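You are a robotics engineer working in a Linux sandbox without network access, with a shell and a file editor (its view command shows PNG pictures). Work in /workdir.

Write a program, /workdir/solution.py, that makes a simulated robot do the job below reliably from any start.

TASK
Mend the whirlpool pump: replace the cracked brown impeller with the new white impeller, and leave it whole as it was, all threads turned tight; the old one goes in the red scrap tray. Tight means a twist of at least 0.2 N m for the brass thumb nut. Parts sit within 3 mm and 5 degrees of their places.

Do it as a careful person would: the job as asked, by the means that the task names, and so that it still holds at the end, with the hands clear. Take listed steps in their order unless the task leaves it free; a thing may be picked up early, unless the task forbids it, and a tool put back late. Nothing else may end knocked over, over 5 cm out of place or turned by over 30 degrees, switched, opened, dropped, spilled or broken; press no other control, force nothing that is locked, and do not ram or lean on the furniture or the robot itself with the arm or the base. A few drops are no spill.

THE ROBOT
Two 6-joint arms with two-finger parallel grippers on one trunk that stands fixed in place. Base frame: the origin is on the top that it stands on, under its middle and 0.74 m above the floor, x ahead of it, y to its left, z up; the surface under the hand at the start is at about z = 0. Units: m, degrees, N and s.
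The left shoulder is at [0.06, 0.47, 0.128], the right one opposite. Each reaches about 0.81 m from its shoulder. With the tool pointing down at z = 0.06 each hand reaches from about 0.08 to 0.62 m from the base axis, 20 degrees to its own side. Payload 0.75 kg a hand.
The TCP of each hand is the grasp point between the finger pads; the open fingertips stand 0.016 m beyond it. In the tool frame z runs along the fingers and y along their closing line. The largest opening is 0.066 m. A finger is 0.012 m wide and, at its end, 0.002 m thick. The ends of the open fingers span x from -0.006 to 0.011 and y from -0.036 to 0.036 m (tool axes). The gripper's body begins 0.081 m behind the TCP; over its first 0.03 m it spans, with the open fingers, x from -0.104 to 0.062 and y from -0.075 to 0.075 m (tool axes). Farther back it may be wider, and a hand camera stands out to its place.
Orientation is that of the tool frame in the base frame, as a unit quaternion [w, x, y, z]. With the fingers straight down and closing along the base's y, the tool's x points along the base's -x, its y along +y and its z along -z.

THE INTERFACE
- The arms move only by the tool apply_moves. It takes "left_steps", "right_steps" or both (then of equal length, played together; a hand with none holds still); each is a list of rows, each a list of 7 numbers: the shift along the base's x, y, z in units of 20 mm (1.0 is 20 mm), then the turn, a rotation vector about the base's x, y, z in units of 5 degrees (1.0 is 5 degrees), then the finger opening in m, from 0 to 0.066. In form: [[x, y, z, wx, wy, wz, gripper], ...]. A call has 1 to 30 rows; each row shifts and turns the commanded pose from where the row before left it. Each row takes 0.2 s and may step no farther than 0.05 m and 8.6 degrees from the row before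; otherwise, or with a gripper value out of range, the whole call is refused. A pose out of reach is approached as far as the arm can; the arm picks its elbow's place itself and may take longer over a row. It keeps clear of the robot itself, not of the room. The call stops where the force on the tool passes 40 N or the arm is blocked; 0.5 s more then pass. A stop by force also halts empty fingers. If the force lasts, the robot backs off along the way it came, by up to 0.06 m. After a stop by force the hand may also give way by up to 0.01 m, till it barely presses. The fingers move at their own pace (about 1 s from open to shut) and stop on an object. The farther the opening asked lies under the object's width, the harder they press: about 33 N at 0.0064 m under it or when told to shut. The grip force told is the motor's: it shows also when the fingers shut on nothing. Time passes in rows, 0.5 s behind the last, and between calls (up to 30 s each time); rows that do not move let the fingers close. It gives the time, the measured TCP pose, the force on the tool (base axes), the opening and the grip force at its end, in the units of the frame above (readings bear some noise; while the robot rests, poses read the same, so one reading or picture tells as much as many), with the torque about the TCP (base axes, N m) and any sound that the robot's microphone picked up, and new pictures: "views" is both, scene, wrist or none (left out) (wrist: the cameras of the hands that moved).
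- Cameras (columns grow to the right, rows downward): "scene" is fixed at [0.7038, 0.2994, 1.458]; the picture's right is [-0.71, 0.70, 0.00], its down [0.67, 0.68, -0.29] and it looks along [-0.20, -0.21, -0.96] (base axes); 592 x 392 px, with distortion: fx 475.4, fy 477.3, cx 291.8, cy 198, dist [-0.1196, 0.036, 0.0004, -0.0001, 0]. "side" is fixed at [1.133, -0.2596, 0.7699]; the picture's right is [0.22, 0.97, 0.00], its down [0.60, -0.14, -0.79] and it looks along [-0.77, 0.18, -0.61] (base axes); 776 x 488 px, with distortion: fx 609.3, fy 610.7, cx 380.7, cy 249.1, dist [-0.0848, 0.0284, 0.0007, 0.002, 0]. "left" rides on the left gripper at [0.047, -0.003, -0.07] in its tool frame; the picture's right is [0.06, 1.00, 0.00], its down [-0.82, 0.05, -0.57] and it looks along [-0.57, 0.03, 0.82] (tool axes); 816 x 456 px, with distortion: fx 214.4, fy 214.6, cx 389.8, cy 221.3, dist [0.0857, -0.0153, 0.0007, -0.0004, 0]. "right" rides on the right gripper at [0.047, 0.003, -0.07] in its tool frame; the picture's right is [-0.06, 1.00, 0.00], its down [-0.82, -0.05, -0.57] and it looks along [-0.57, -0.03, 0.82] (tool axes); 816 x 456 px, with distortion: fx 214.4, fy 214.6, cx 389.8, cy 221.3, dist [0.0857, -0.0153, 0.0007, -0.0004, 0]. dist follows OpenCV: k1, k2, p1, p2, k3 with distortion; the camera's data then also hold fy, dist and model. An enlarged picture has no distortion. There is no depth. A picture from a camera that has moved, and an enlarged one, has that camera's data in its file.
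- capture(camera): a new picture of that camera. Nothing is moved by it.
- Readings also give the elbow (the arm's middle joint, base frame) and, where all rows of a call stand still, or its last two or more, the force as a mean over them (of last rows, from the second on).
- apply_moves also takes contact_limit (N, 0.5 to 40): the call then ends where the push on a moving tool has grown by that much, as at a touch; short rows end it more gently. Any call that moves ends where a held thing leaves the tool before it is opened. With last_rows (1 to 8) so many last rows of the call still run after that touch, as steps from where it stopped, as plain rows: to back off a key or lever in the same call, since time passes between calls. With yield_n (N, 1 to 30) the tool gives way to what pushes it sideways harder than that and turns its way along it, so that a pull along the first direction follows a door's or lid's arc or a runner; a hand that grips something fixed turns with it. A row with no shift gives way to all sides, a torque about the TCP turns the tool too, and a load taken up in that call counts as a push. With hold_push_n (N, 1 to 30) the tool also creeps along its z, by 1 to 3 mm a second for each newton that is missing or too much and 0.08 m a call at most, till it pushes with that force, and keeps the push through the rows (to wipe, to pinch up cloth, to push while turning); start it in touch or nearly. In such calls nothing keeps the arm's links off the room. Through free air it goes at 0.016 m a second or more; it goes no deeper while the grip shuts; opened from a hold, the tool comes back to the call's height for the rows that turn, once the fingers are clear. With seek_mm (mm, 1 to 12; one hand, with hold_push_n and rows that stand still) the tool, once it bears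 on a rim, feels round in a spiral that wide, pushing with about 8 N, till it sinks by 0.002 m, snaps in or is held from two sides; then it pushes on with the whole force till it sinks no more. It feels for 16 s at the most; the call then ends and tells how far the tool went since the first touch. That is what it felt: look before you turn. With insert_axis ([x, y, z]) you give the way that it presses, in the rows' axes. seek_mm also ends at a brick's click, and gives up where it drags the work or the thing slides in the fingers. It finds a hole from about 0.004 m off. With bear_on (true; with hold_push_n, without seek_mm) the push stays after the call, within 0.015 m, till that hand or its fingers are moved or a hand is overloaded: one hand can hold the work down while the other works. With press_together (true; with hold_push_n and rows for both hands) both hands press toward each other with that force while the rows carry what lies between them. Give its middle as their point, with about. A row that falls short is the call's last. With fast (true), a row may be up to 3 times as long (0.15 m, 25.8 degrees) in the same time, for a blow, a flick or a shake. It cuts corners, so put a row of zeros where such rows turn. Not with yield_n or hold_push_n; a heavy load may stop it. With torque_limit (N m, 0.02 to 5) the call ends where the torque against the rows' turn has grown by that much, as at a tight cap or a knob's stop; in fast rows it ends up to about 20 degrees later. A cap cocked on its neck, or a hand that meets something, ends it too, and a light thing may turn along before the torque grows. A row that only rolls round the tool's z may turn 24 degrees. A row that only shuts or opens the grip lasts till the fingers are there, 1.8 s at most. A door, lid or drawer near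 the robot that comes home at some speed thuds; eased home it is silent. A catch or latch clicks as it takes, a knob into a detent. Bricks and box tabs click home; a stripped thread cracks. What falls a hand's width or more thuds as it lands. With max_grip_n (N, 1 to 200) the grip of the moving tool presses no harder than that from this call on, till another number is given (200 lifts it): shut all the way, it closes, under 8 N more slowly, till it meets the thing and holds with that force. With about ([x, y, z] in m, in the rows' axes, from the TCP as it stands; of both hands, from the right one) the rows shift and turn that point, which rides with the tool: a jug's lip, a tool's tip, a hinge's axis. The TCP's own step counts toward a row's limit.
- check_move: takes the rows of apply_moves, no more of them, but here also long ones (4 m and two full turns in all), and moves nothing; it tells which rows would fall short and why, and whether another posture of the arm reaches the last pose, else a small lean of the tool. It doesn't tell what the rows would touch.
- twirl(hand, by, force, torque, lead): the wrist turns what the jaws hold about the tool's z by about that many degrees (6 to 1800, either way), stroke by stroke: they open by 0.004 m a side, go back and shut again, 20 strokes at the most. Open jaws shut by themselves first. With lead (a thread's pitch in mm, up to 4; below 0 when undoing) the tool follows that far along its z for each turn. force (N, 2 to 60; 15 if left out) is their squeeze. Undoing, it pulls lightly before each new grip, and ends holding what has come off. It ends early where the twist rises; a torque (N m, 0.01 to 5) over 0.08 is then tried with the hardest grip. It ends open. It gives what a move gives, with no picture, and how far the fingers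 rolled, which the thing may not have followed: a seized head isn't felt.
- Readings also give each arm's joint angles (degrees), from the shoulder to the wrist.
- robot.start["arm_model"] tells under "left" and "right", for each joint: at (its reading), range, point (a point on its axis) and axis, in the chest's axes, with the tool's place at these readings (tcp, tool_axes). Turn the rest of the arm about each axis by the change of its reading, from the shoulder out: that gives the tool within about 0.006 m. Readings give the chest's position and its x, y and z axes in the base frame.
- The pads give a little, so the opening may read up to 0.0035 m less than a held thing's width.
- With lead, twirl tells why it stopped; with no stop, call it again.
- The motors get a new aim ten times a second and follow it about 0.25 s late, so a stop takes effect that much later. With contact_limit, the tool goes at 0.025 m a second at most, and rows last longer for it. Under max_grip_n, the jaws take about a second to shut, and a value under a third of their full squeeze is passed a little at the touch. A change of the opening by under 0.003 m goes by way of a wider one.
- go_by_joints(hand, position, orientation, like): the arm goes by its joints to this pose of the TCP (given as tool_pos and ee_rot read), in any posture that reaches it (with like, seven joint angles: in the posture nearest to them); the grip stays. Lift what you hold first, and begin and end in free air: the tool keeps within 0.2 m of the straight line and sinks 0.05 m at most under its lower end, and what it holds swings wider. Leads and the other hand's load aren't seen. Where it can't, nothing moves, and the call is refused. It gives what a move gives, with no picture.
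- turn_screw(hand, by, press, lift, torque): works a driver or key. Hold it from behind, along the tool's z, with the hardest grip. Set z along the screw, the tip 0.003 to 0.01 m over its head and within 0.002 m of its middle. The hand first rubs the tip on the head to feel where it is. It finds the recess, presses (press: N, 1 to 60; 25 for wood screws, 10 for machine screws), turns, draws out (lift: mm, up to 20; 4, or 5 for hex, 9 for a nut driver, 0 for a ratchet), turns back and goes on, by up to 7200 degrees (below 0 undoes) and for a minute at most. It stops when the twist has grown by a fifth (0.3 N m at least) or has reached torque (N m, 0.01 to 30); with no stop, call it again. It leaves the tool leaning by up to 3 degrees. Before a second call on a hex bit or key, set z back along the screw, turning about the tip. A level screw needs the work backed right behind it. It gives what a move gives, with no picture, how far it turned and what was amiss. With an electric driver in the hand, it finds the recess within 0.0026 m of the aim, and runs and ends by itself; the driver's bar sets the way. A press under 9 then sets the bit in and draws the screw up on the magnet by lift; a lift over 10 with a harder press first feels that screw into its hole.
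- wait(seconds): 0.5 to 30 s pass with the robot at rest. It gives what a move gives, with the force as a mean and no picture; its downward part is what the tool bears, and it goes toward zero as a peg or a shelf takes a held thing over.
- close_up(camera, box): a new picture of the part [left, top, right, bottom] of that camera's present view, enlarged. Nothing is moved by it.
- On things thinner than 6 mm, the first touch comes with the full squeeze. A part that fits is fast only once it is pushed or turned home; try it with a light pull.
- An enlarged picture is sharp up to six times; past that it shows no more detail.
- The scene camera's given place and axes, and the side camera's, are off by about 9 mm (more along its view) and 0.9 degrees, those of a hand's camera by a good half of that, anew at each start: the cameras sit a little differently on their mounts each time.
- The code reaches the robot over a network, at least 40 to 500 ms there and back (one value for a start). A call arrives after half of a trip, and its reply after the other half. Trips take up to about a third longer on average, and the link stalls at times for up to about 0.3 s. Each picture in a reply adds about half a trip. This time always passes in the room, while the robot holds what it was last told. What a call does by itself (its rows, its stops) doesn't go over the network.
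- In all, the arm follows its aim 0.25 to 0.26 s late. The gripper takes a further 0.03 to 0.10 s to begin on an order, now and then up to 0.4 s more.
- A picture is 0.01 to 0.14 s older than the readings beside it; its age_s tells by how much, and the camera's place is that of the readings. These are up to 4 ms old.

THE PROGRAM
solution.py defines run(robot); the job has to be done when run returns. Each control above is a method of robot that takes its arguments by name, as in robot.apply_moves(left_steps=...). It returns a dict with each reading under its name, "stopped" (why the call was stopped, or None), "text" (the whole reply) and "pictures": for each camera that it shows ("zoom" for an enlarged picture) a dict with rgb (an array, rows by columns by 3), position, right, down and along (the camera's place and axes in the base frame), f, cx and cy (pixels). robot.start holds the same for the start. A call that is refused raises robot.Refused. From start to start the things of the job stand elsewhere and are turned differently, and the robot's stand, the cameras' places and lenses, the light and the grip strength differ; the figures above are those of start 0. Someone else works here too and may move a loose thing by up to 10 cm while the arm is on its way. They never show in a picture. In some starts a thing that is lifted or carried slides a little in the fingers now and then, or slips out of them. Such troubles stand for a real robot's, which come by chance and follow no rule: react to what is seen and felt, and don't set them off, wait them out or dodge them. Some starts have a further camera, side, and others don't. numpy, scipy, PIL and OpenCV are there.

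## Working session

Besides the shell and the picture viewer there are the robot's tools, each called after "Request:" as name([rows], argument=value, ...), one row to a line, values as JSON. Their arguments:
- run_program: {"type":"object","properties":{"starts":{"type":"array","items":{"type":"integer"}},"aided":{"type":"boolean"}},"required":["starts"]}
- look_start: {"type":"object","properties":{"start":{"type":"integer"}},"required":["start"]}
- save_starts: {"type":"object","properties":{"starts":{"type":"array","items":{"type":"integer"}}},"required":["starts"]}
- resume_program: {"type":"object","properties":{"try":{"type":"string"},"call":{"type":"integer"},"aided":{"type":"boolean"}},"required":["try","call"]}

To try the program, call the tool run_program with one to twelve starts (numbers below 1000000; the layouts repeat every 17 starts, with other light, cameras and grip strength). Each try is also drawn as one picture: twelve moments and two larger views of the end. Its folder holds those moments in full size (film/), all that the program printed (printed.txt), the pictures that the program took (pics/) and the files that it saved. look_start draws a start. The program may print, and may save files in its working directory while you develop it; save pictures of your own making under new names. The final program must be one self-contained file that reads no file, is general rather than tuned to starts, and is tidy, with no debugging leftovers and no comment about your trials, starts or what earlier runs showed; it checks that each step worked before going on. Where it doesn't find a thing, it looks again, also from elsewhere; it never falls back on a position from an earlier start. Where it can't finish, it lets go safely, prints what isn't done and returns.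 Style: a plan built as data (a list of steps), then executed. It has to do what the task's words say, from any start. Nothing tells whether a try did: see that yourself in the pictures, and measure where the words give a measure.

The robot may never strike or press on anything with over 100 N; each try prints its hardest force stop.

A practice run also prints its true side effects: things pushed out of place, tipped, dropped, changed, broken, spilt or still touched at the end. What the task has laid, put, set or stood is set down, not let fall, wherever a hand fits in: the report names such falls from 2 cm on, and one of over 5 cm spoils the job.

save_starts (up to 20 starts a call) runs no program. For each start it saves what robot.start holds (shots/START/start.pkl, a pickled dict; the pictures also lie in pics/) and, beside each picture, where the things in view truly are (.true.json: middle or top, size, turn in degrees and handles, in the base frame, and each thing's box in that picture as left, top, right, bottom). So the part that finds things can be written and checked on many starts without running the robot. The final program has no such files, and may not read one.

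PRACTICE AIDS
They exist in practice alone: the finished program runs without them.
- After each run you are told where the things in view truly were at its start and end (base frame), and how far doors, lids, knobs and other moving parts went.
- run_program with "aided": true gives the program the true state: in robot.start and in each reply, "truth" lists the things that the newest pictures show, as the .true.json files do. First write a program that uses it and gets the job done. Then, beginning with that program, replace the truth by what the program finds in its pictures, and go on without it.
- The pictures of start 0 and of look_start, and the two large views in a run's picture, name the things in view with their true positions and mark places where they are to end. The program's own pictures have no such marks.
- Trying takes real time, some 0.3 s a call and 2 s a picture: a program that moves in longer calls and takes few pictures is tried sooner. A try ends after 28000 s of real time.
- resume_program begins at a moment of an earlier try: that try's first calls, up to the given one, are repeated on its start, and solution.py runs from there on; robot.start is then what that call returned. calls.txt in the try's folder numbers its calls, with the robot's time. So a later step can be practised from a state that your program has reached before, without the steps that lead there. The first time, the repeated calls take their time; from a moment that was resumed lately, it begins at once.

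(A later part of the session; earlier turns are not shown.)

View /workdir/pics/m_scene0.png

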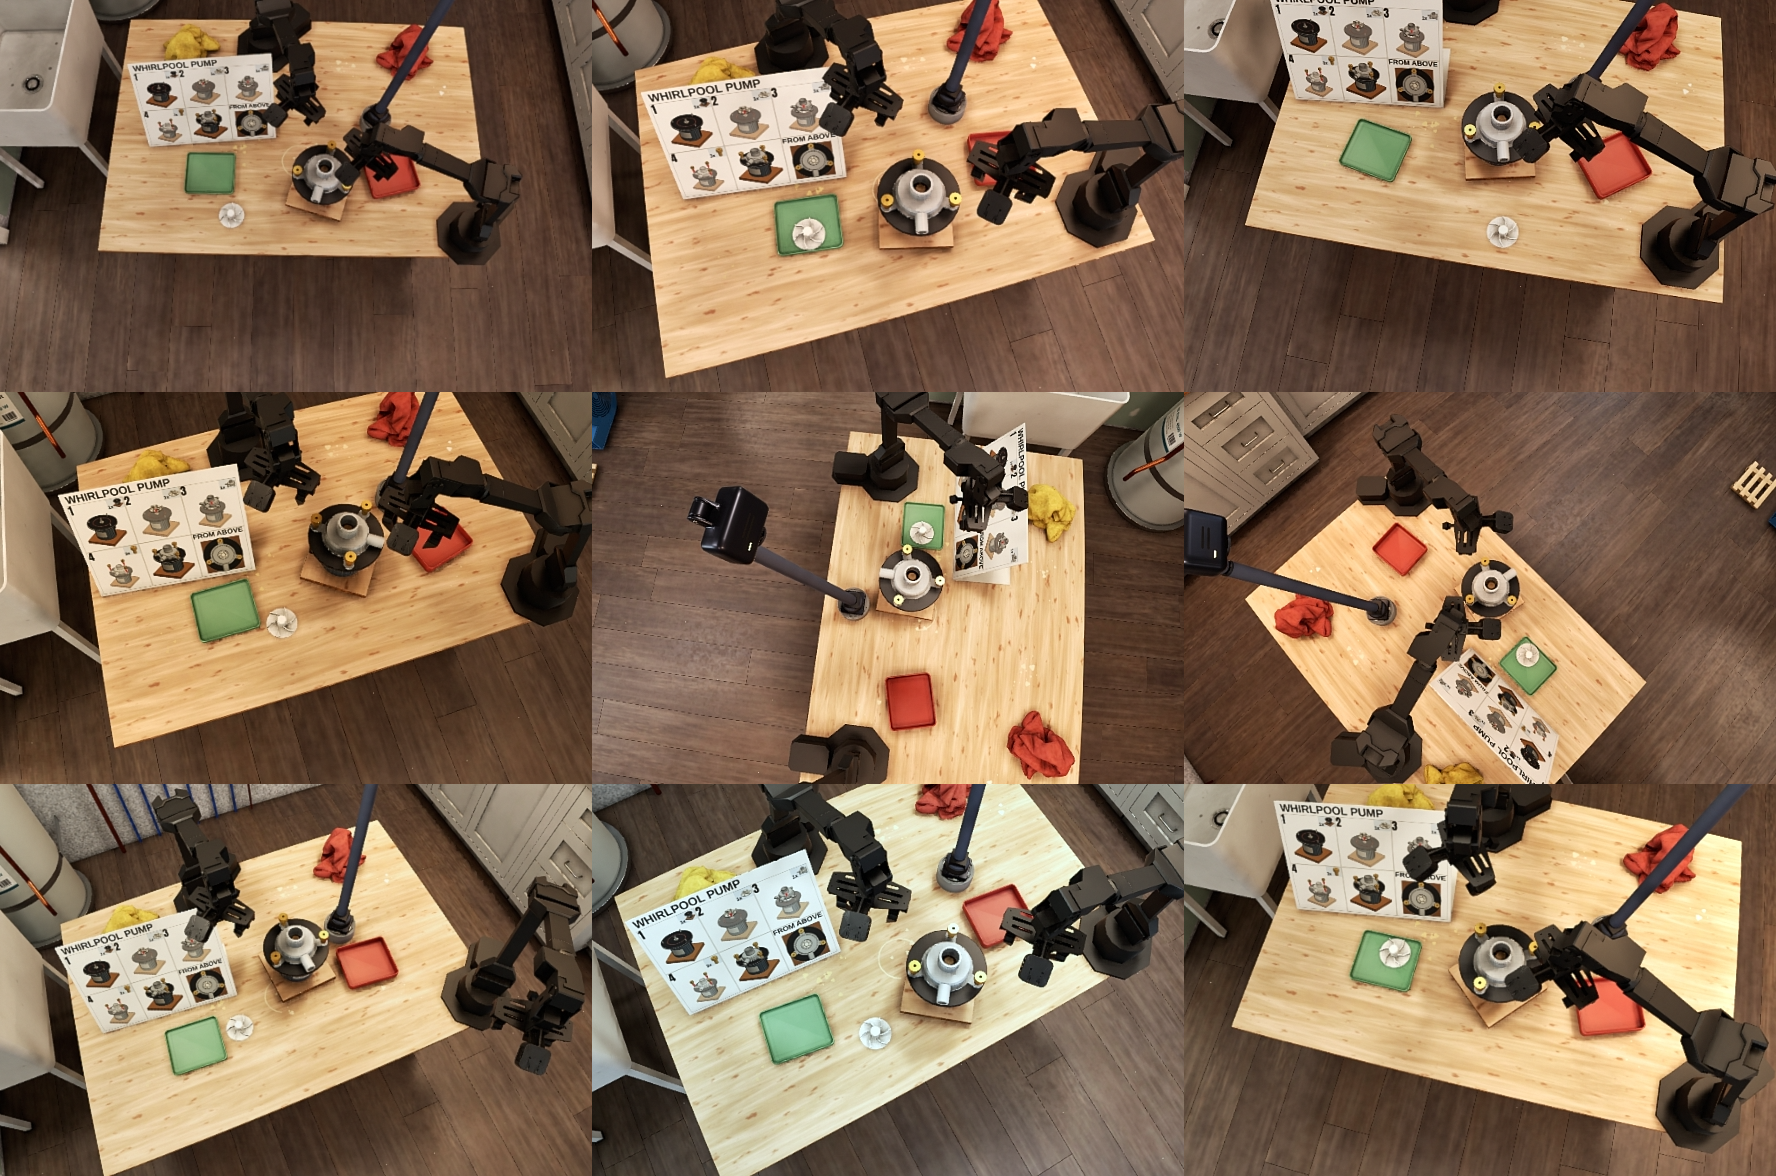

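View /workdir/pics/m_scene9.png

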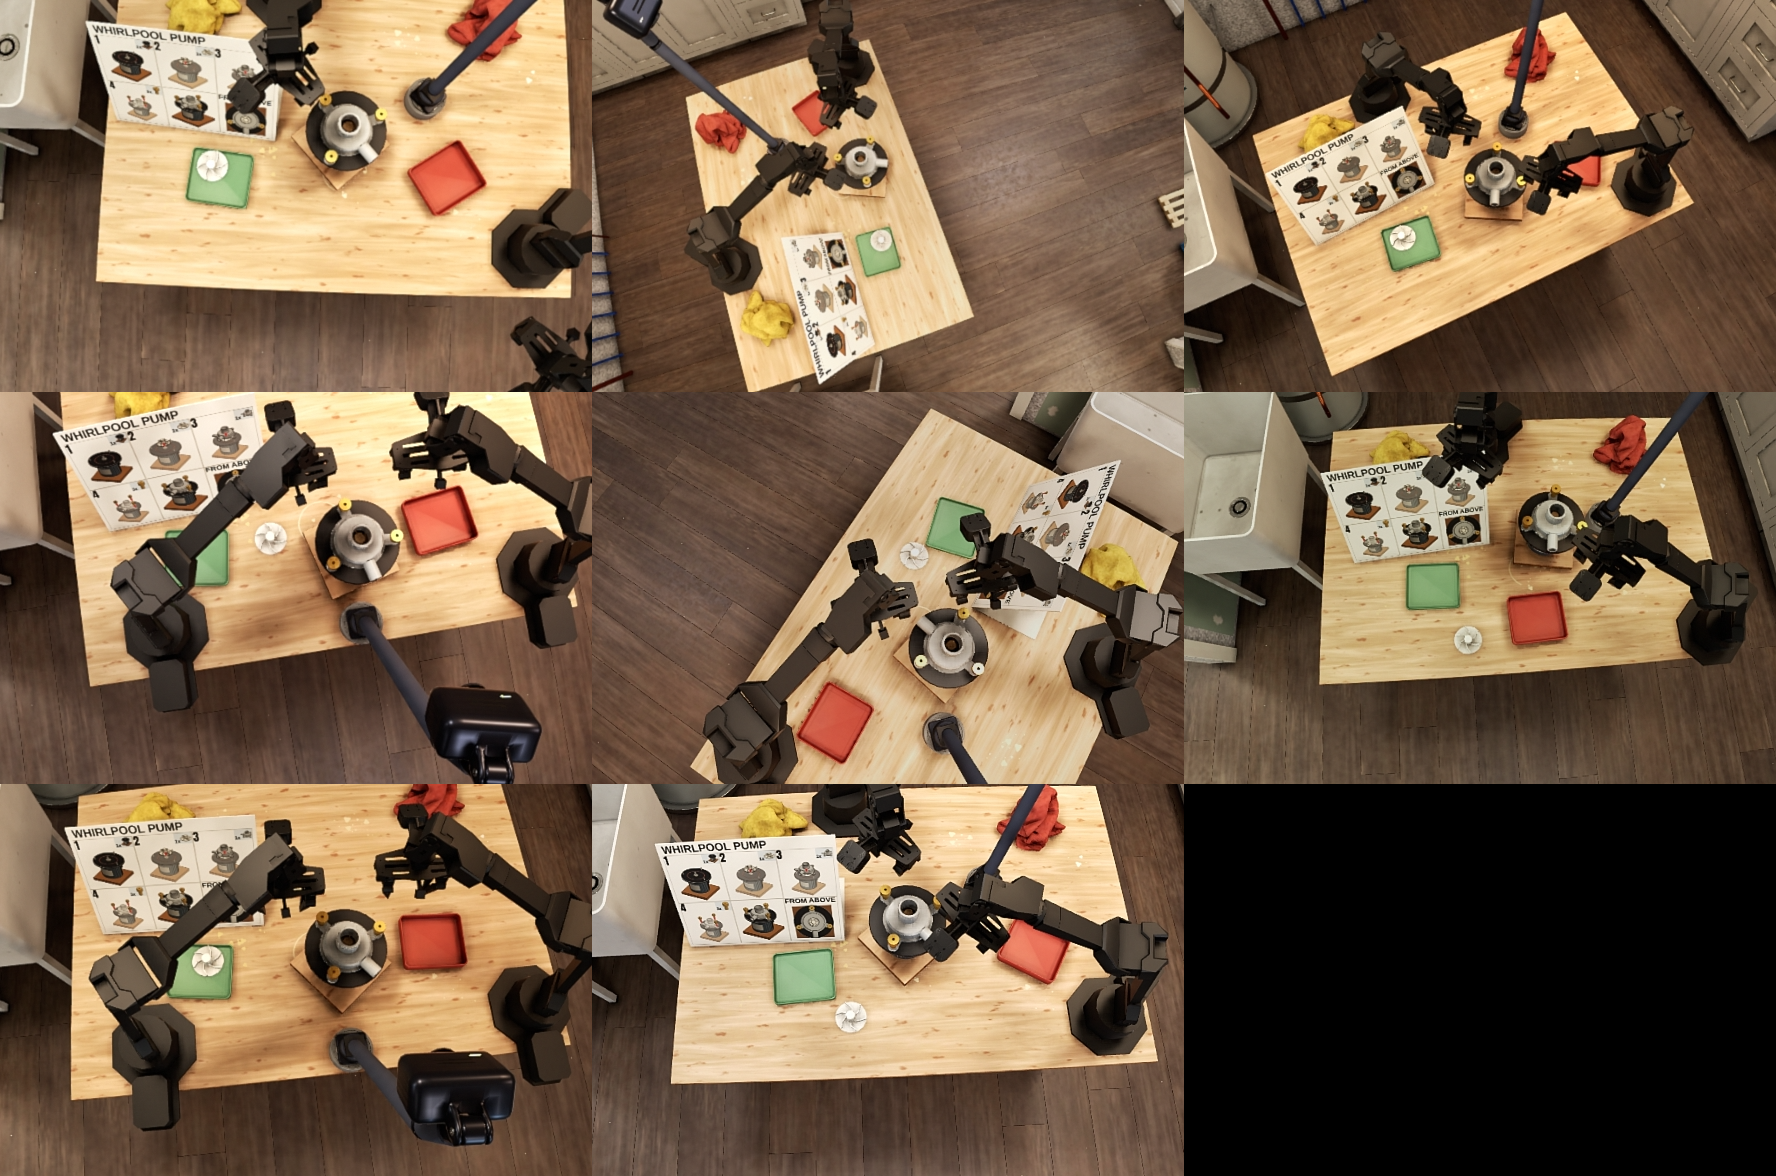

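```bash
cd /workdir; cat > lay.py <<'E'
import json,glob,pickle,numpy as np,sys
for s in range(17):
    st=pickle.load(open(f'shots/{s}/start.pkl','rb'))
    t={}
    for f in glob.glob(f'shots/{s}/pics/*.true.json'):
        for th in json.load(open(f))['things']:
            th.pop('box',None)
            t[(th['name'],tuple(th.get('centre',th.get('top',[0]))))]=th
    print('==',s,st['left_tool_pos'],st['right_tool_pos'],st['pictures']['scene']['position'],st['pictures']['side']['position'] if 'side' in st['pictures'] else '')
    out=[]
    for k,th in sorted(t.items()):
        if 'foot_top_z' in th:
            if th['name'] in('pump cover','cracked brown impeller'): continue
            out.append(f"{th['name'].split()[0 if 'pump' not in th['name'] else 1]} {th['centre'][0]},{th['centre'][1]} y{th['yaw']:.0f}")
        elif s==2: print('   ',th)
    print('   ','; '.join(out))
E
python3 lay.py
```

```text
== 0 [0.2587, 0.1294, 0.3017] [0.2711, -0.1006, 0.3016] [0.7038 0.2994 1.458 ] [ 1.133  -0.2596  0.7699]
    brass 0.227,-0.004 y119; brass 0.283,0.111 y119; brass 0.354,-0.017 y119; green 0.516,-0.248 y135; new 0.561,-0.096 y-178; leaflet 0.378,-0.398 y140; motor 0.295,0.034 y119; red 0.098,0.16 y150
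== 1 [0.2861, 0.2071, 0.3023] [0.2765, -0.0845, 0.3007] [0.6991 0.1657 1.1134] [ 1.1258 -0.2078  0.7688]
    brass 0.246,0.027 y121; brass 0.298,0.144 y121; brass 0.374,0.019 y121; green 0.469,-0.146 y129; new 0.489,-0.131 y-72; leaflet 0.368,-0.354 y128; motor 0.313,0.068 y121; red 0.067,0.193 y126
== 2 [0.2566, 0.1335, 0.302] [0.3006, -0.4704, 0.3255] [0.5912 0.3097 1.1053] [ 1.1489 -0.1287  0.7739]
    {'name': 'scrap', 'top': [0.063, 0.2, 0.004], 'size': [0.154, 0.134], 'yaw': 169.0}
    {'name': 'yellow t-shirt', 'centre': [0.277, -0.573, 0.034], 'corners': [[0.178, -0.511, 0.006], [0.209, -0.646, 0.002], [0.323, -0.656, 0.019], [0.359, -0.526, 0.052]], 'top_z': 0.114}
    brass 0.23,0.046 y147; brass 0.234,-0.082 y147; brass 0.353,-0.035 y147; new 0.404,0.173 y73; leaflet 0.428,-0.406 y140; motor 0.277,-0.017 y147; red 0.063,0.2 y169
== 3 [0.2712, 0.0987, 0.3019] [0.3052, -0.1773, 0.3022] [0.7784 0.1053 1.1227] [ 1.4216 -0.3832  1.0173]
    brass 0.165,-0.032 y-170; brass 0.256,-0.122 y-170; brass 0.309,-0.006 y-170; green 0.516,-0.248 y135; new 0.475,-0.101 y38; leaflet 0.435,-0.459 y129; motor 0.242,-0.046 y-170; red 0.066,0.158 y151
== 4 [0.2812, 0.2157, 0.3028] [0.3007, -0.47, 0.3252] [ 0.1098 -0.1665  1.1917] [-0.4591  0.7039  1.2101]
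    brass 0.135,0.004 y-94; brass 0.144,0.15 y-94; brass 0.244,0.07 y-94; green 0.195,0.293 y-88; new 0.192,0.267 y-64; leaflet 0.395,0.332 y-88; motor 0.166,0.075 y-94; red 0.208,-0.276 y-77
== 5 [0.3074, 0.1744, 0.3022] [0.2756, -0.0873, 0.3014] [ 0.3439 -0.1581  1.1434] [ 1.1345 -0.2804  0.7176]
    brass 0.315,0.021 y125; brass 0.36,0.141 y125; brass 0.443,0.02 y125; green 0.516,-0.177 y135; new 0.515,-0.139 y-85; leaflet 0.403,-0.331 y136; motor 0.379,0.065 y125; red 0.049,0.231 y141
== 6 [0.3005, 0.4697, 0.325] [0.282, -0.2116, 0.3022] [0.7096 0.1531 1.1169] [0.3504 0.6159 0.9314]
    brass 0.127,-0.136 y140; brass 0.139,-0.009 y140; brass 0.251,-0.104 y140; green 0.523,-0.248 y132; new 0.424,-0.154 y90; leaflet 0.395,-0.428 y130; motor 0.177,-0.076 y140
== 7 [0.3032, 0.182, 0.3017] [0.3234, -0.1418, 0.3017] [0.7195 0.0075 1.1465] [ 1.129  -0.4728  0.6997]
    brass 0.242,0.032 y97; brass 0.337,0.118 y97; brass 0.355,-0.028 y97; green 0.535,-0.271 y127; new 0.488,-0.08 y-160; leaflet 0.373,-0.451 y131; motor 0.32,0.042 y97; red 0.089,0.145 y129
== 8 [0.2735, 0.0916, 0.3015] [0.307, -0.1754, 0.333] [0.5465 0.2307 1.1247] [ 1.5176 -0.1772  0.8914]
    brass 0.227,-0.029 y-178; brass 0.304,-0.13 y-178; brass 0.373,-0.022 y-178; green 0.516,-0.248 y135; new 0.486,-0.253 y-139; leaflet 0.428,-0.457 y142; motor 0.301,-0.052 y-178; red 0.104,0.15 y154
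== 9 [0.3011, 0.4704, 0.3319] [0.3006, -0.1859, 0.3342] [0.4839 0.0099 1.1748] [ 1.1085 -0.2421  1.2905]
    brass 0.162,-0.039 y177; brass 0.23,-0.147 y177; brass 0.308,-0.046 y177; green 0.524,-0.21 y129; new 0.517,-0.246 y-14; leaflet 0.414,-0.407 y129; motor 0.234,-0.069 y177
== 10 [0.2607, 0.1245, 0.3252] [0.2759, -0.0863, 0.3012] [ 0.5613 -0.2066  1.1604] [0.4107 1.2003 0.8609]
    brass 0.265,0.038 y112; brass 0.334,0.145 y112; brass 0.389,0.009 y112; green 0.521,-0.176 y132; new 0.513,-0.134 y-141; leaflet 0.443,-0.39 y134; motor 0.337,0.067 y112; red 0.041,0.21 y156
== 11 [0.3092, 0.172, 0.302] [0.2698, -0.1033, 0.3247] [0.793  0.1684 1.4369] [1.3037 0.0148 1.1061]
    brass 0.178,-0.001 y107; brass 0.257,0.099 y107; brass 0.299,-0.041 y107; green 0.497,-0.167 y129; new 0.49,-0.197 y172; leaflet 0.385,-0.379 y139; motor 0.253,0.021 y107; red 0.07,0.239 y103
== 12 [0.2619, 0.1207, 0.3019] [0.2598, -0.1258, 0.3311] [0.0045 0.1522 1.1631] [-0.3014 -0.4171  0.9053]
    brass 0.132,0.057 y-76; brass 0.168,-0.085 y-76; brass 0.251,0.011 y-76; green 0.222,0.369 y-98; new 0.241,0.181 y150; leaflet 0.426,0.373 y-88; motor 0.176,-0.008 y-76; red 0.217,-0.238 y-82
== 13 [0.2692, 0.104, 0.3011] [0.2699, -0.1015, 0.301] [0.1042 0.1371 1.1192] [ 1.0022 -0.2246  0.8637]
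    brass 0.126,-0.093 y123; brass 0.173,0.026 y123; brass 0.254,-0.096 y123; green 0.525,-0.188 y149; new 0.472,-0.052 y-157; leaflet 0.386,-0.376 y138; motor 0.191,-0.05 y123; red 0.089,0.254 y137
== 14 [0.2819, 0.0608, 0.3015] [0.3129, -0.2764, 0.3348] [0.6518 0.0359 1.0421] [ 1.7199 -0.4042  1.1728]
    brass 0.111,-0.145 y126; brass 0.152,-0.024 y126; brass 0.238,-0.143 y126; green 0.511,-0.254 y134; new 0.561,-0.07 y133; leaflet 0.395,-0.424 y140; motor 0.174,-0.099 y126; red 0.383,0.039 y138
== 15 [0.2568, 0.1324, 0.3021] [0.2661, -0.1113, 0.3018] [-0.1322  0.1555  1.1461] [0.7089 0.0534 0.9863]
    brass 0.15,0.034 y-51; brass 0.242,-0.08 y-51; brass 0.278,0.043 y-51; green 0.236,0.345 y-97; new 0.261,0.325 y-167; leaflet 0.449,0.38 y-93; motor 0.217,-0.006 y-51; red 0.25,-0.247 y-93
== 16 [0.2721, 0.0955, 0.3019] [0.258, -0.1317, 0.3021] [0.6559 0.2271 1.1478] [-0.1593 -0.0809  1.0181]
    brass 0.189,-0.022 y176; brass 0.254,-0.132 y176; brass 0.335,-0.033 y176; green 0.514,-0.182 y139; new 0.508,-0.018 y-156; leaflet 0.448,-0.39 y135; motor 0.26,-0.054 y176; red 0.05,0.215 y104
```

```bash
cd /workdir; python3 -c "
from PIL import Image
im=Image.open('shots/0/pics/000_side.png').crop((20,140,520,480)).resize((1500,1020),Image.LANCZOS); im.save('pics/a.png')
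"
```

```text
(no output)
```

View /workdir/pics/a.png

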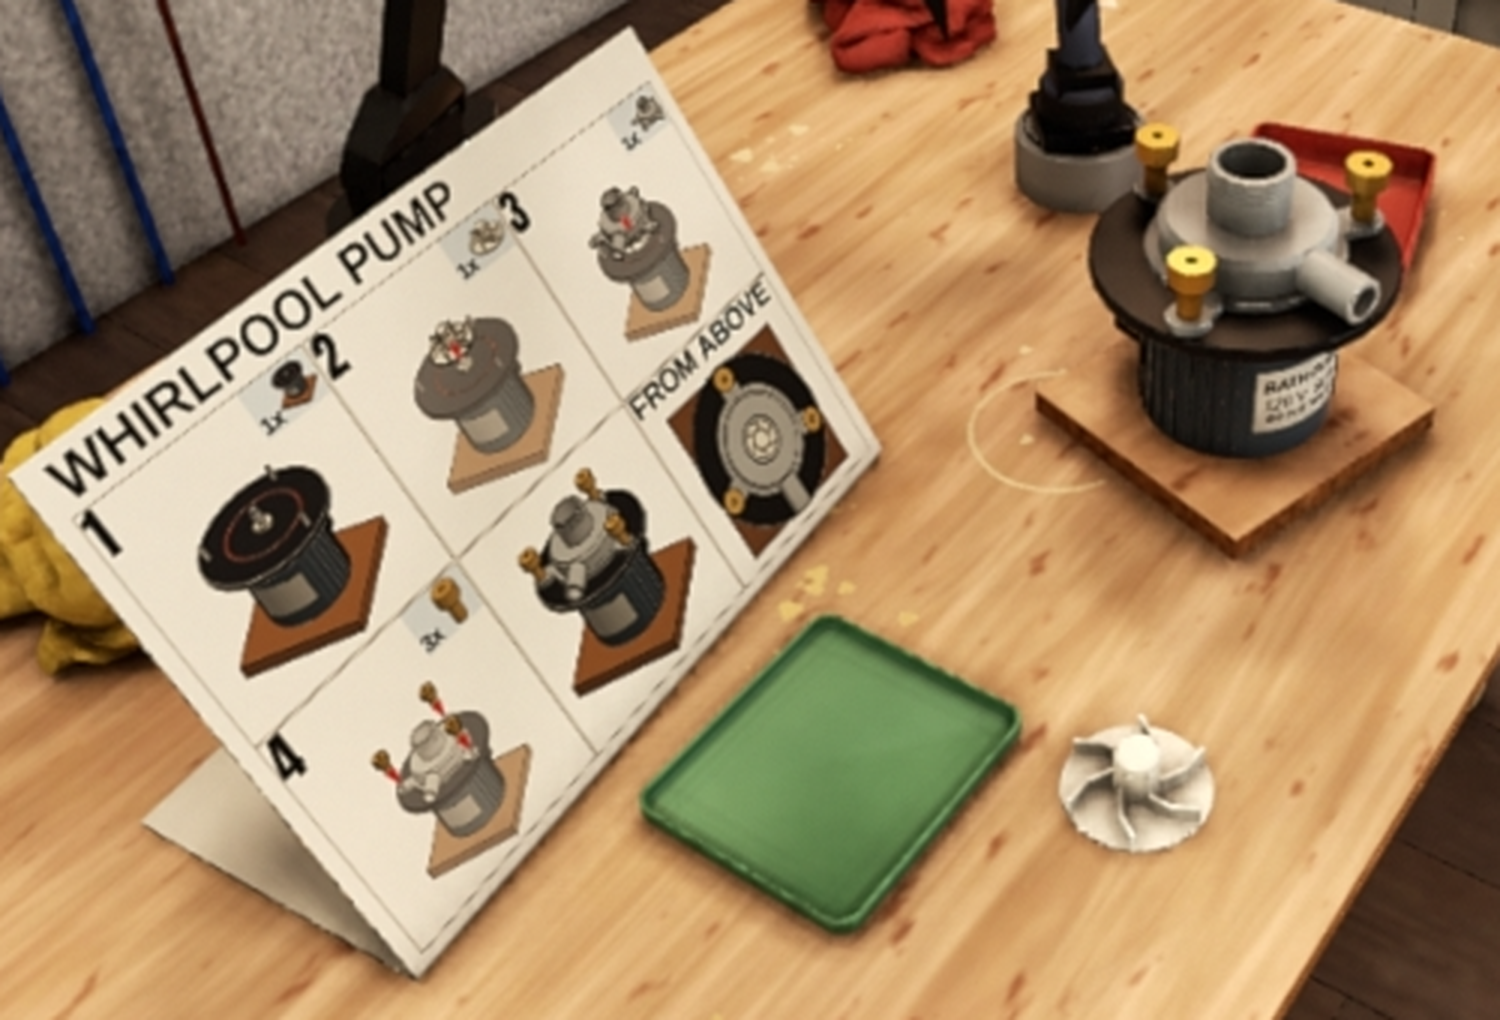

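View /workdir/pics/m_side0.png

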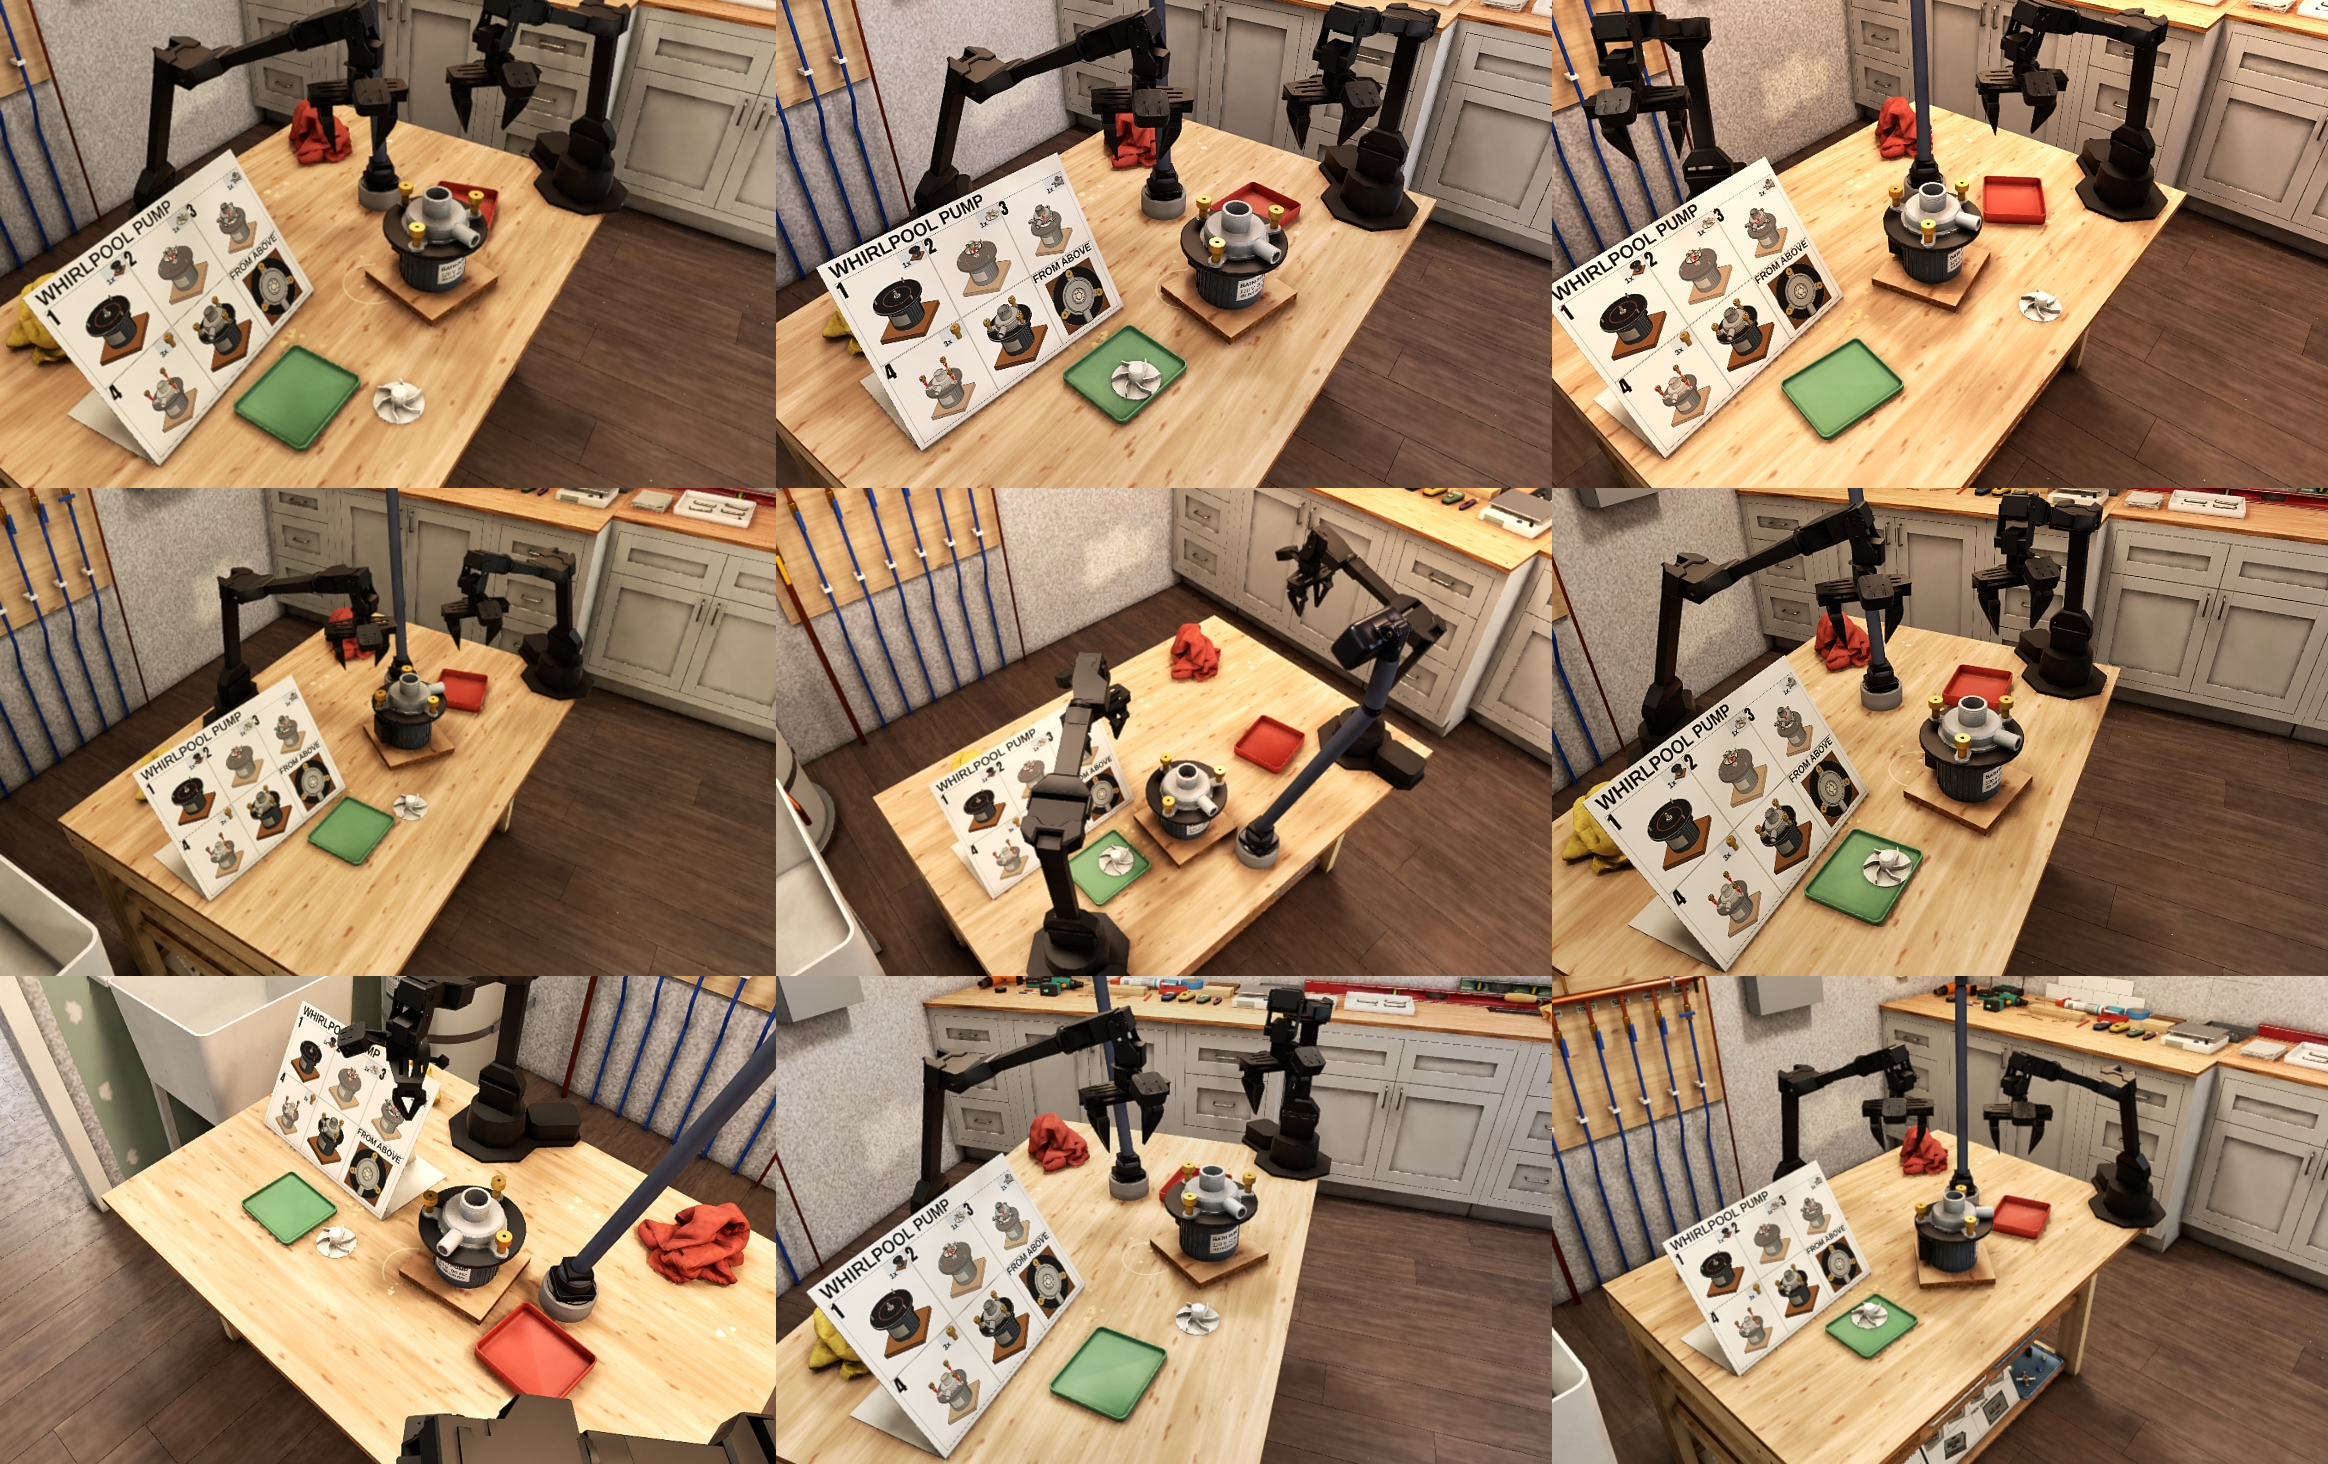

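```bash
cd /workdir; cat > solution.py <<'E'
def run(robot):
    for box in ([50,270,170,390],[130,220,230,320],[190,180,290,280],[130,340,230,440],[180,290,270,380],[230,240,320,340],[375,165,505,295],[360,365,440,435]):
        r=robot.close_up(camera='side',box=box)
        p=r['pictures']['zoom']
        print({k:(v.shape if k=='rgb' else v) for k,v in p.items()}, r.get('time_s'), list(r))
    for cam,box in (('left',[180,20,420,240]),('right',[430,0,760,240]),('right',[0,40,330,200]),('scene',[280,130,370,220])):
        r=robot.close_up(camera=cam,box=box)
        p=r['pictures']['zoom']
        print({k:(v.shape if k=='rgb' else v) for k,v in p.items()}, r.get('time_s'))
    print(r['text'])
    print(robot.start.get('truth'))
    print([a for a in dir(robot) if not a.startswith('_')])
E
```

```text
(no output)
```

Request:
run_program(starts=[0], aided=true)

```text
start 0: the program ran to its end; ended at 8 s after 12 calls; force stops 0; side effects: none; picture: runs/002_start0/film.png
truly, at the start (base frame, m): pump motor middle [0.295, 0.034, 0.081], turned 119.0 degrees; pump cover middle [0.295, 0.034, 0.167], turned 119.0 degrees; new white impeller middle [0.561, -0.096, 0.016], turned -178.0 degrees; brass thumb nut middle [0.227, -0.004, 0.16], turned 119.0 degrees; brass thumb nut middle [0.354, -0.017, 0.16], turned 119.0 degrees; brass thumb nut middle [0.283, 0.111, 0.16], turned 119.0 degrees; cracked brown impeller middle [0.295, 0.034, 0.155], turned 119.0 degrees; red scrap tray middle [0.098, 0.16, 0.015], turned 150.0 degrees; pump leaflet middle [0.378, -0.398, 0.133], turned 140.0 degrees; green spares tray middle [0.516, -0.248, 0.007], turned 135.0 degrees
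truly, at the end (base frame, m): pump motor middle [0.295, 0.034, 0.081], turned 119.0 degrees; pump cover middle [0.295, 0.034, 0.167], turned 119.0 degrees; new white impeller middle [0.561, -0.096, 0.016], turned -178.0 degrees; brass thumb nut middle [0.227, -0.004, 0.16], turned 119.0 degrees; brass thumb nut middle [0.354, -0.017, 0.16], turned 119.0 degrees; brass thumb nut middle [0.283, 0.111, 0.16], turned 119.0 degrees; cracked brown impeller middle [0.295, 0.034, 0.155], turned 119.0 degrees; red scrap tray middle [0.098, 0.16, 0.015], turned 150.0 degrees; pump leaflet middle [0.378, -0.398, 0.133], turned 140.0 degrees; green spares tray middle [0.516, -0.248, 0.007], turned 135.0 degrees
82,  0.0164]), 'down': array([0.8224, 0.0374, 0.5675]), 'along': array([ 0.566 ,  0.0458, -0.8232]), 'f': 464.7, 'cx': 589.1, 'cy': 412.2, 'age_s': 0.029, 'rgb': (453, 816, 3)} None
{'position': array([ 0.225 , -0.097 ,  0.3712]), 'right': array([ 0.0541,  0.9985, -0.0095]), 'down': array([ 0.824 , -0.0392,  0.5652]), 'along': array([ 0.5639, -0.0385, -0.825 ]), 'f': 429.4, 'cx': 37.0, 'cy': 415.2, 'age_s': 0.016, 'rgb': (453, 816, 3)} None
{'position': array([ 0.225 , -0.097 ,  0.3712]), 'right': array([ 0.0541,  0.9985, -0.0095]), 'down': array([ 0.824 , -0.0393,  0.5652]), 'along': array([ 0.5639, -0.0385, -0.825 ]), 'f': 599.6, 'cx': 974.7, 'cy': 494.0, 'age_s': 0.047, 'rgb': (453, 816, 3)} None
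{'position': array([0.7038, 0.2994, 1.458 ]), 'right': array([-0.7106,  0.7036,  0.    ]), 'down': array([ 0.6735,  0.6802, -0.2892]), 'along': array([-0.2035, -0.2055, -0.9573]), 'f': 2071.0, 'cx': 150.4, 'cy': 296.7, 'age_s': 0.031, 'rgb': (393, 592, 3)} None
4.36 times; it has an f, cx and cy of its own
[{'name': 'pump motor', 'centre': [0.295, 0.034, 0.081], 'size': [0.188, 0.188, 0.161], 'yaw': 119.0, 'tilt': 0, 'foot_top_z': [0.0, 0.161]}, {'name': 'pump cover', 'centre': [0.295, 0.034, 0.167], 'size': [0.171, 0.183, 0.064], 'yaw': 119.0, 'tilt': 0, 'foot_top_z': [0.135, 0.199]}, {'name': 'new white impeller', 'centre': [0.561, -0.096, 0.016], 'size': [0.08, 0.078, 0.032], 'yaw': -178.0, 'tilt': 0, 'foot_top_z': [0.0, 0.032]}, {'name': 'brass thumb nut', 'centre': [0.227, -0.004, 0.16], 'size': [0.027, 0.026, 0.038], 'yaw': 119.0, 'tilt': 0, 'foot_top_z': [0.141, 0.179]}, {'name': 'brass thumb nut', 'centre': [0.354, -0.017, 0.16], 'size': [0.027, 0.026, 0.038], 'yaw': 119.0, 'tilt': 0, 'foot_top_z': [0.141, 0.179]}, {'name': 'brass thumb nut', 'centre': [0.283, 0.111, 0.16], 'size': [0.027, 0.026, 0.038], 'yaw': 119.0, 'tilt': 0, 'foot_top_z': [0.141, 0.179]}, {'name': 'cracked brown impeller', 'centre': [0.295, 0.034, 0.155], 'size': [0.08, 0.078, 0.032], 'yaw': 119.0, 'tilt': 0, 'foot_top_z': [0.139, 0.171]}, {'name': 'red scrap tray', 'centre': [0.098, 0.16, 0.015], 'size': [0.16, 0.14, 0.03], 'yaw': 150.0, 'tilt': 0, 'foot_top_z': [0.0, 0.03]}, {'name': 'pump leaflet', 'centre': [0.378, -0.398, 0.133], 'size': [0.42, 0.193, 0.265], 'yaw': 140.0, 'tilt': 0, 'foot_top_z': [0.0, 0.265]}, {'name': 'green spares tray', 'centre': [0.516, -0.248, 0.007], 'size': [0.16, 0.14, 0.013], 'yaw': 135.0, 'tilt': 0, 'foot_top_z': [0.0, 0.013]}]
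['Refused', 'start']
```

```bash
cd /workdir; ls runs/002_start0 runs/002_start0/pics; cat runs/002_start0/calls.txt; head -c 2500 runs/002_start0/printed.txt; cat > mont.py <<'E'
import sys
from PIL import Image, ImageDraw
def mont(files,out,cols=3,scale=1.0):
    ims=[Image.open(f).convert('RGB') for f in files]
    w=max(i.size[0] for i in ims);h=max(i.size[1] for i in ims)
    rows=(len(ims)+cols-1)//cols
    M=Image.new('RGB',(w*cols,h*rows))
    for i,im in enumerate(ims):
        ImageDraw.Draw(im).text((3,3),files[i].split('/')[-1],fill=(0,255,0))
        M.paste(im,(i%cols*w,i//cols*h))
    if scale!=1: M=M.resize((int(M.size[0]*scale),int(M.size[1]*scale)),Image.LANCZOS)
    M.save(out)
if __name__=='__main__':
    mont(sys.argv[4:],sys.argv[1],int(sys.argv[2]),float(sys.argv[3]))
E
python3 mont.py pics/a.png 3 0.85 $(ls runs/002_start0/pics/*zoom*.png | head -9)
```

```text
runs/002_start0:
calls.txt
film
film.png
pics
printed.txt
solution.py

runs/002_start0/pics:
000_left.json
000_left.png
000_right.json
000_right.png
000_scene.json
000_scene.png
000_side.json
000_side.png
001_zoom.json
001_zoom.png
002_zoom.json
002_zoom.png
003_zoom.json
003_zoom.png
004_zoom.json
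004_zoom.png
005_zoom.json
005_zoom.png
006_zoom.json
006_zoom.png
007_zoom.json
007_zoom.png
008_zoom.json
008_zoom.png
009_zoom.json
009_zoom.png
011_zoom.json
011_zoom.png
012_zoom.json
012_zoom.png
013_zoom.json
013_zoom.png
1 0.3 s close_up
2 1.0 s close_up
3 1.7 s close_up
4 2.3 s close_up
5 3.0 s close_up
6 3.7 s close_up
7 4.3 s close_up
8 5.0 s close_up
9 5.7 s close_up
10 6.4 s close_up
11 7.0 s close_up
12 7.8 s close_up
{'position': array([ 1.133 , -0.2596,  0.7699]), 'right': array([0.2225, 0.9749, 0.    ]), 'down': array([ 0.5988, -0.1366, -0.7892]), 'along': array([-0.7694,  0.1756, -0.6141]), 'f': 2400.8, 'cx': 1480.2, 'cy': -82.8, 'age_s': 0.023, 'rgb': (487, 776, 3)} None ['stopped', 'text', '3.94 times; it has an f, cx and cy of its own', 'truth', 'pictures']
{'position': array([ 1.133 , -0.2596,  0.7699]), 'right': array([0.2225, 0.9749, 0.    ]), 'down': array([ 0.5988, -0.1366, -0.7892]), 'along': array([-0.7694,  0.1756, -0.6141]), 'f': 2926.2, 'cx': 1364.8, 'cy': 142.1, 'age_s': 0.025, 'rgb': (487, 776, 3)} None ['stopped', 'text', '4.80 times; it has an f, cx and cy of its own', 'truth', 'pictures']
{'position': array([ 1.133 , -0.2596,  0.7699]), 'right': array([0.2225, 0.9749, 0.    ]), 'down': array([ 0.5988, -0.1366, -0.7892]), 'along': array([-0.7694,  0.1756, -0.6141]), 'f': 2946.2, 'cx': 1074.3, 'cy': 337.1, 'age_s': 0.027, 'rgb': (487, 776, 3)} None ['stopped', 'text', '4.84 times; it has an f, cx and cy of its own', 'truth', 'pictures']
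{'position': array([ 1.133 , -0.2596,  0.7699]), 'right': array([0.2225, 0.9749, 0.    ]), 'down': array([ 0.5988, -0.1366, -0.7892]), 'along': array([-0.7694,  0.1756, -0.6141]), 'f': 2870.2, 'cx': 1350.9, 'cy': -430.3, 'age_s': 0.038, 'rgb': (487, 776, 3)} None ['stopped', 'text', '4.71 times; it has an f, cx and cy of its own', 'truth', 'pictures']
{'position': array([ 1.133 , -0.2596,  0.7699]), 'right': array([0.2225, 0.9749, 0.    ]), 'down': array([ 0.5988, -0.1366, -0.7892]), 'along': array([-0.7694,  0.1756, -0.6141]), 'f': 3248.5, 'cx': 1227.1, 'cy': -218.5, 'age_s': 0.05, 'rgb': (487, 776, 3)} None ['stopped', 'text', '5.33 times; it has an f, cx and cy of its own', 'truth', 'pictures']
{'position': array([ 1.133 , -0.2596,  0.7699]), 'right': array([0.2225, 0.9749, 0.    ]), 'down': array([ 0.5988, -0.1366, -0.7892]), 'along': array([-0.7694,  0.1756, -0.6141]), 'f': 2956.3, 'cx': 904.1, 'cy': 44.2, 'age_s': 0.032, 'rgb': (487, 776, 3)} None ['stopped', 'text', '4.85 times; it has an f, cx and cy of its own', 'truth', 'pictures']
{'position': array([ 1.133 , -0.2596,  0.7699]), 'right': array([0.2225, 0.9749, 0.    ]), 'down': array([ 0.5988, -0.1366, -0.7892]), 'along': array([-0.7694,  0.1756, -0.6141]), 'f': 2281.7, 'cx': 165.0, 'cy': 315.5, 'age_s': 0.04, 'rgb': (487, 776, 3)} None ['stopped', 'text', '3.74 times; it has an f, cx and cy of its own', 'truth', 'pictures']
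{'position': array([ 1.133 , -0.
```

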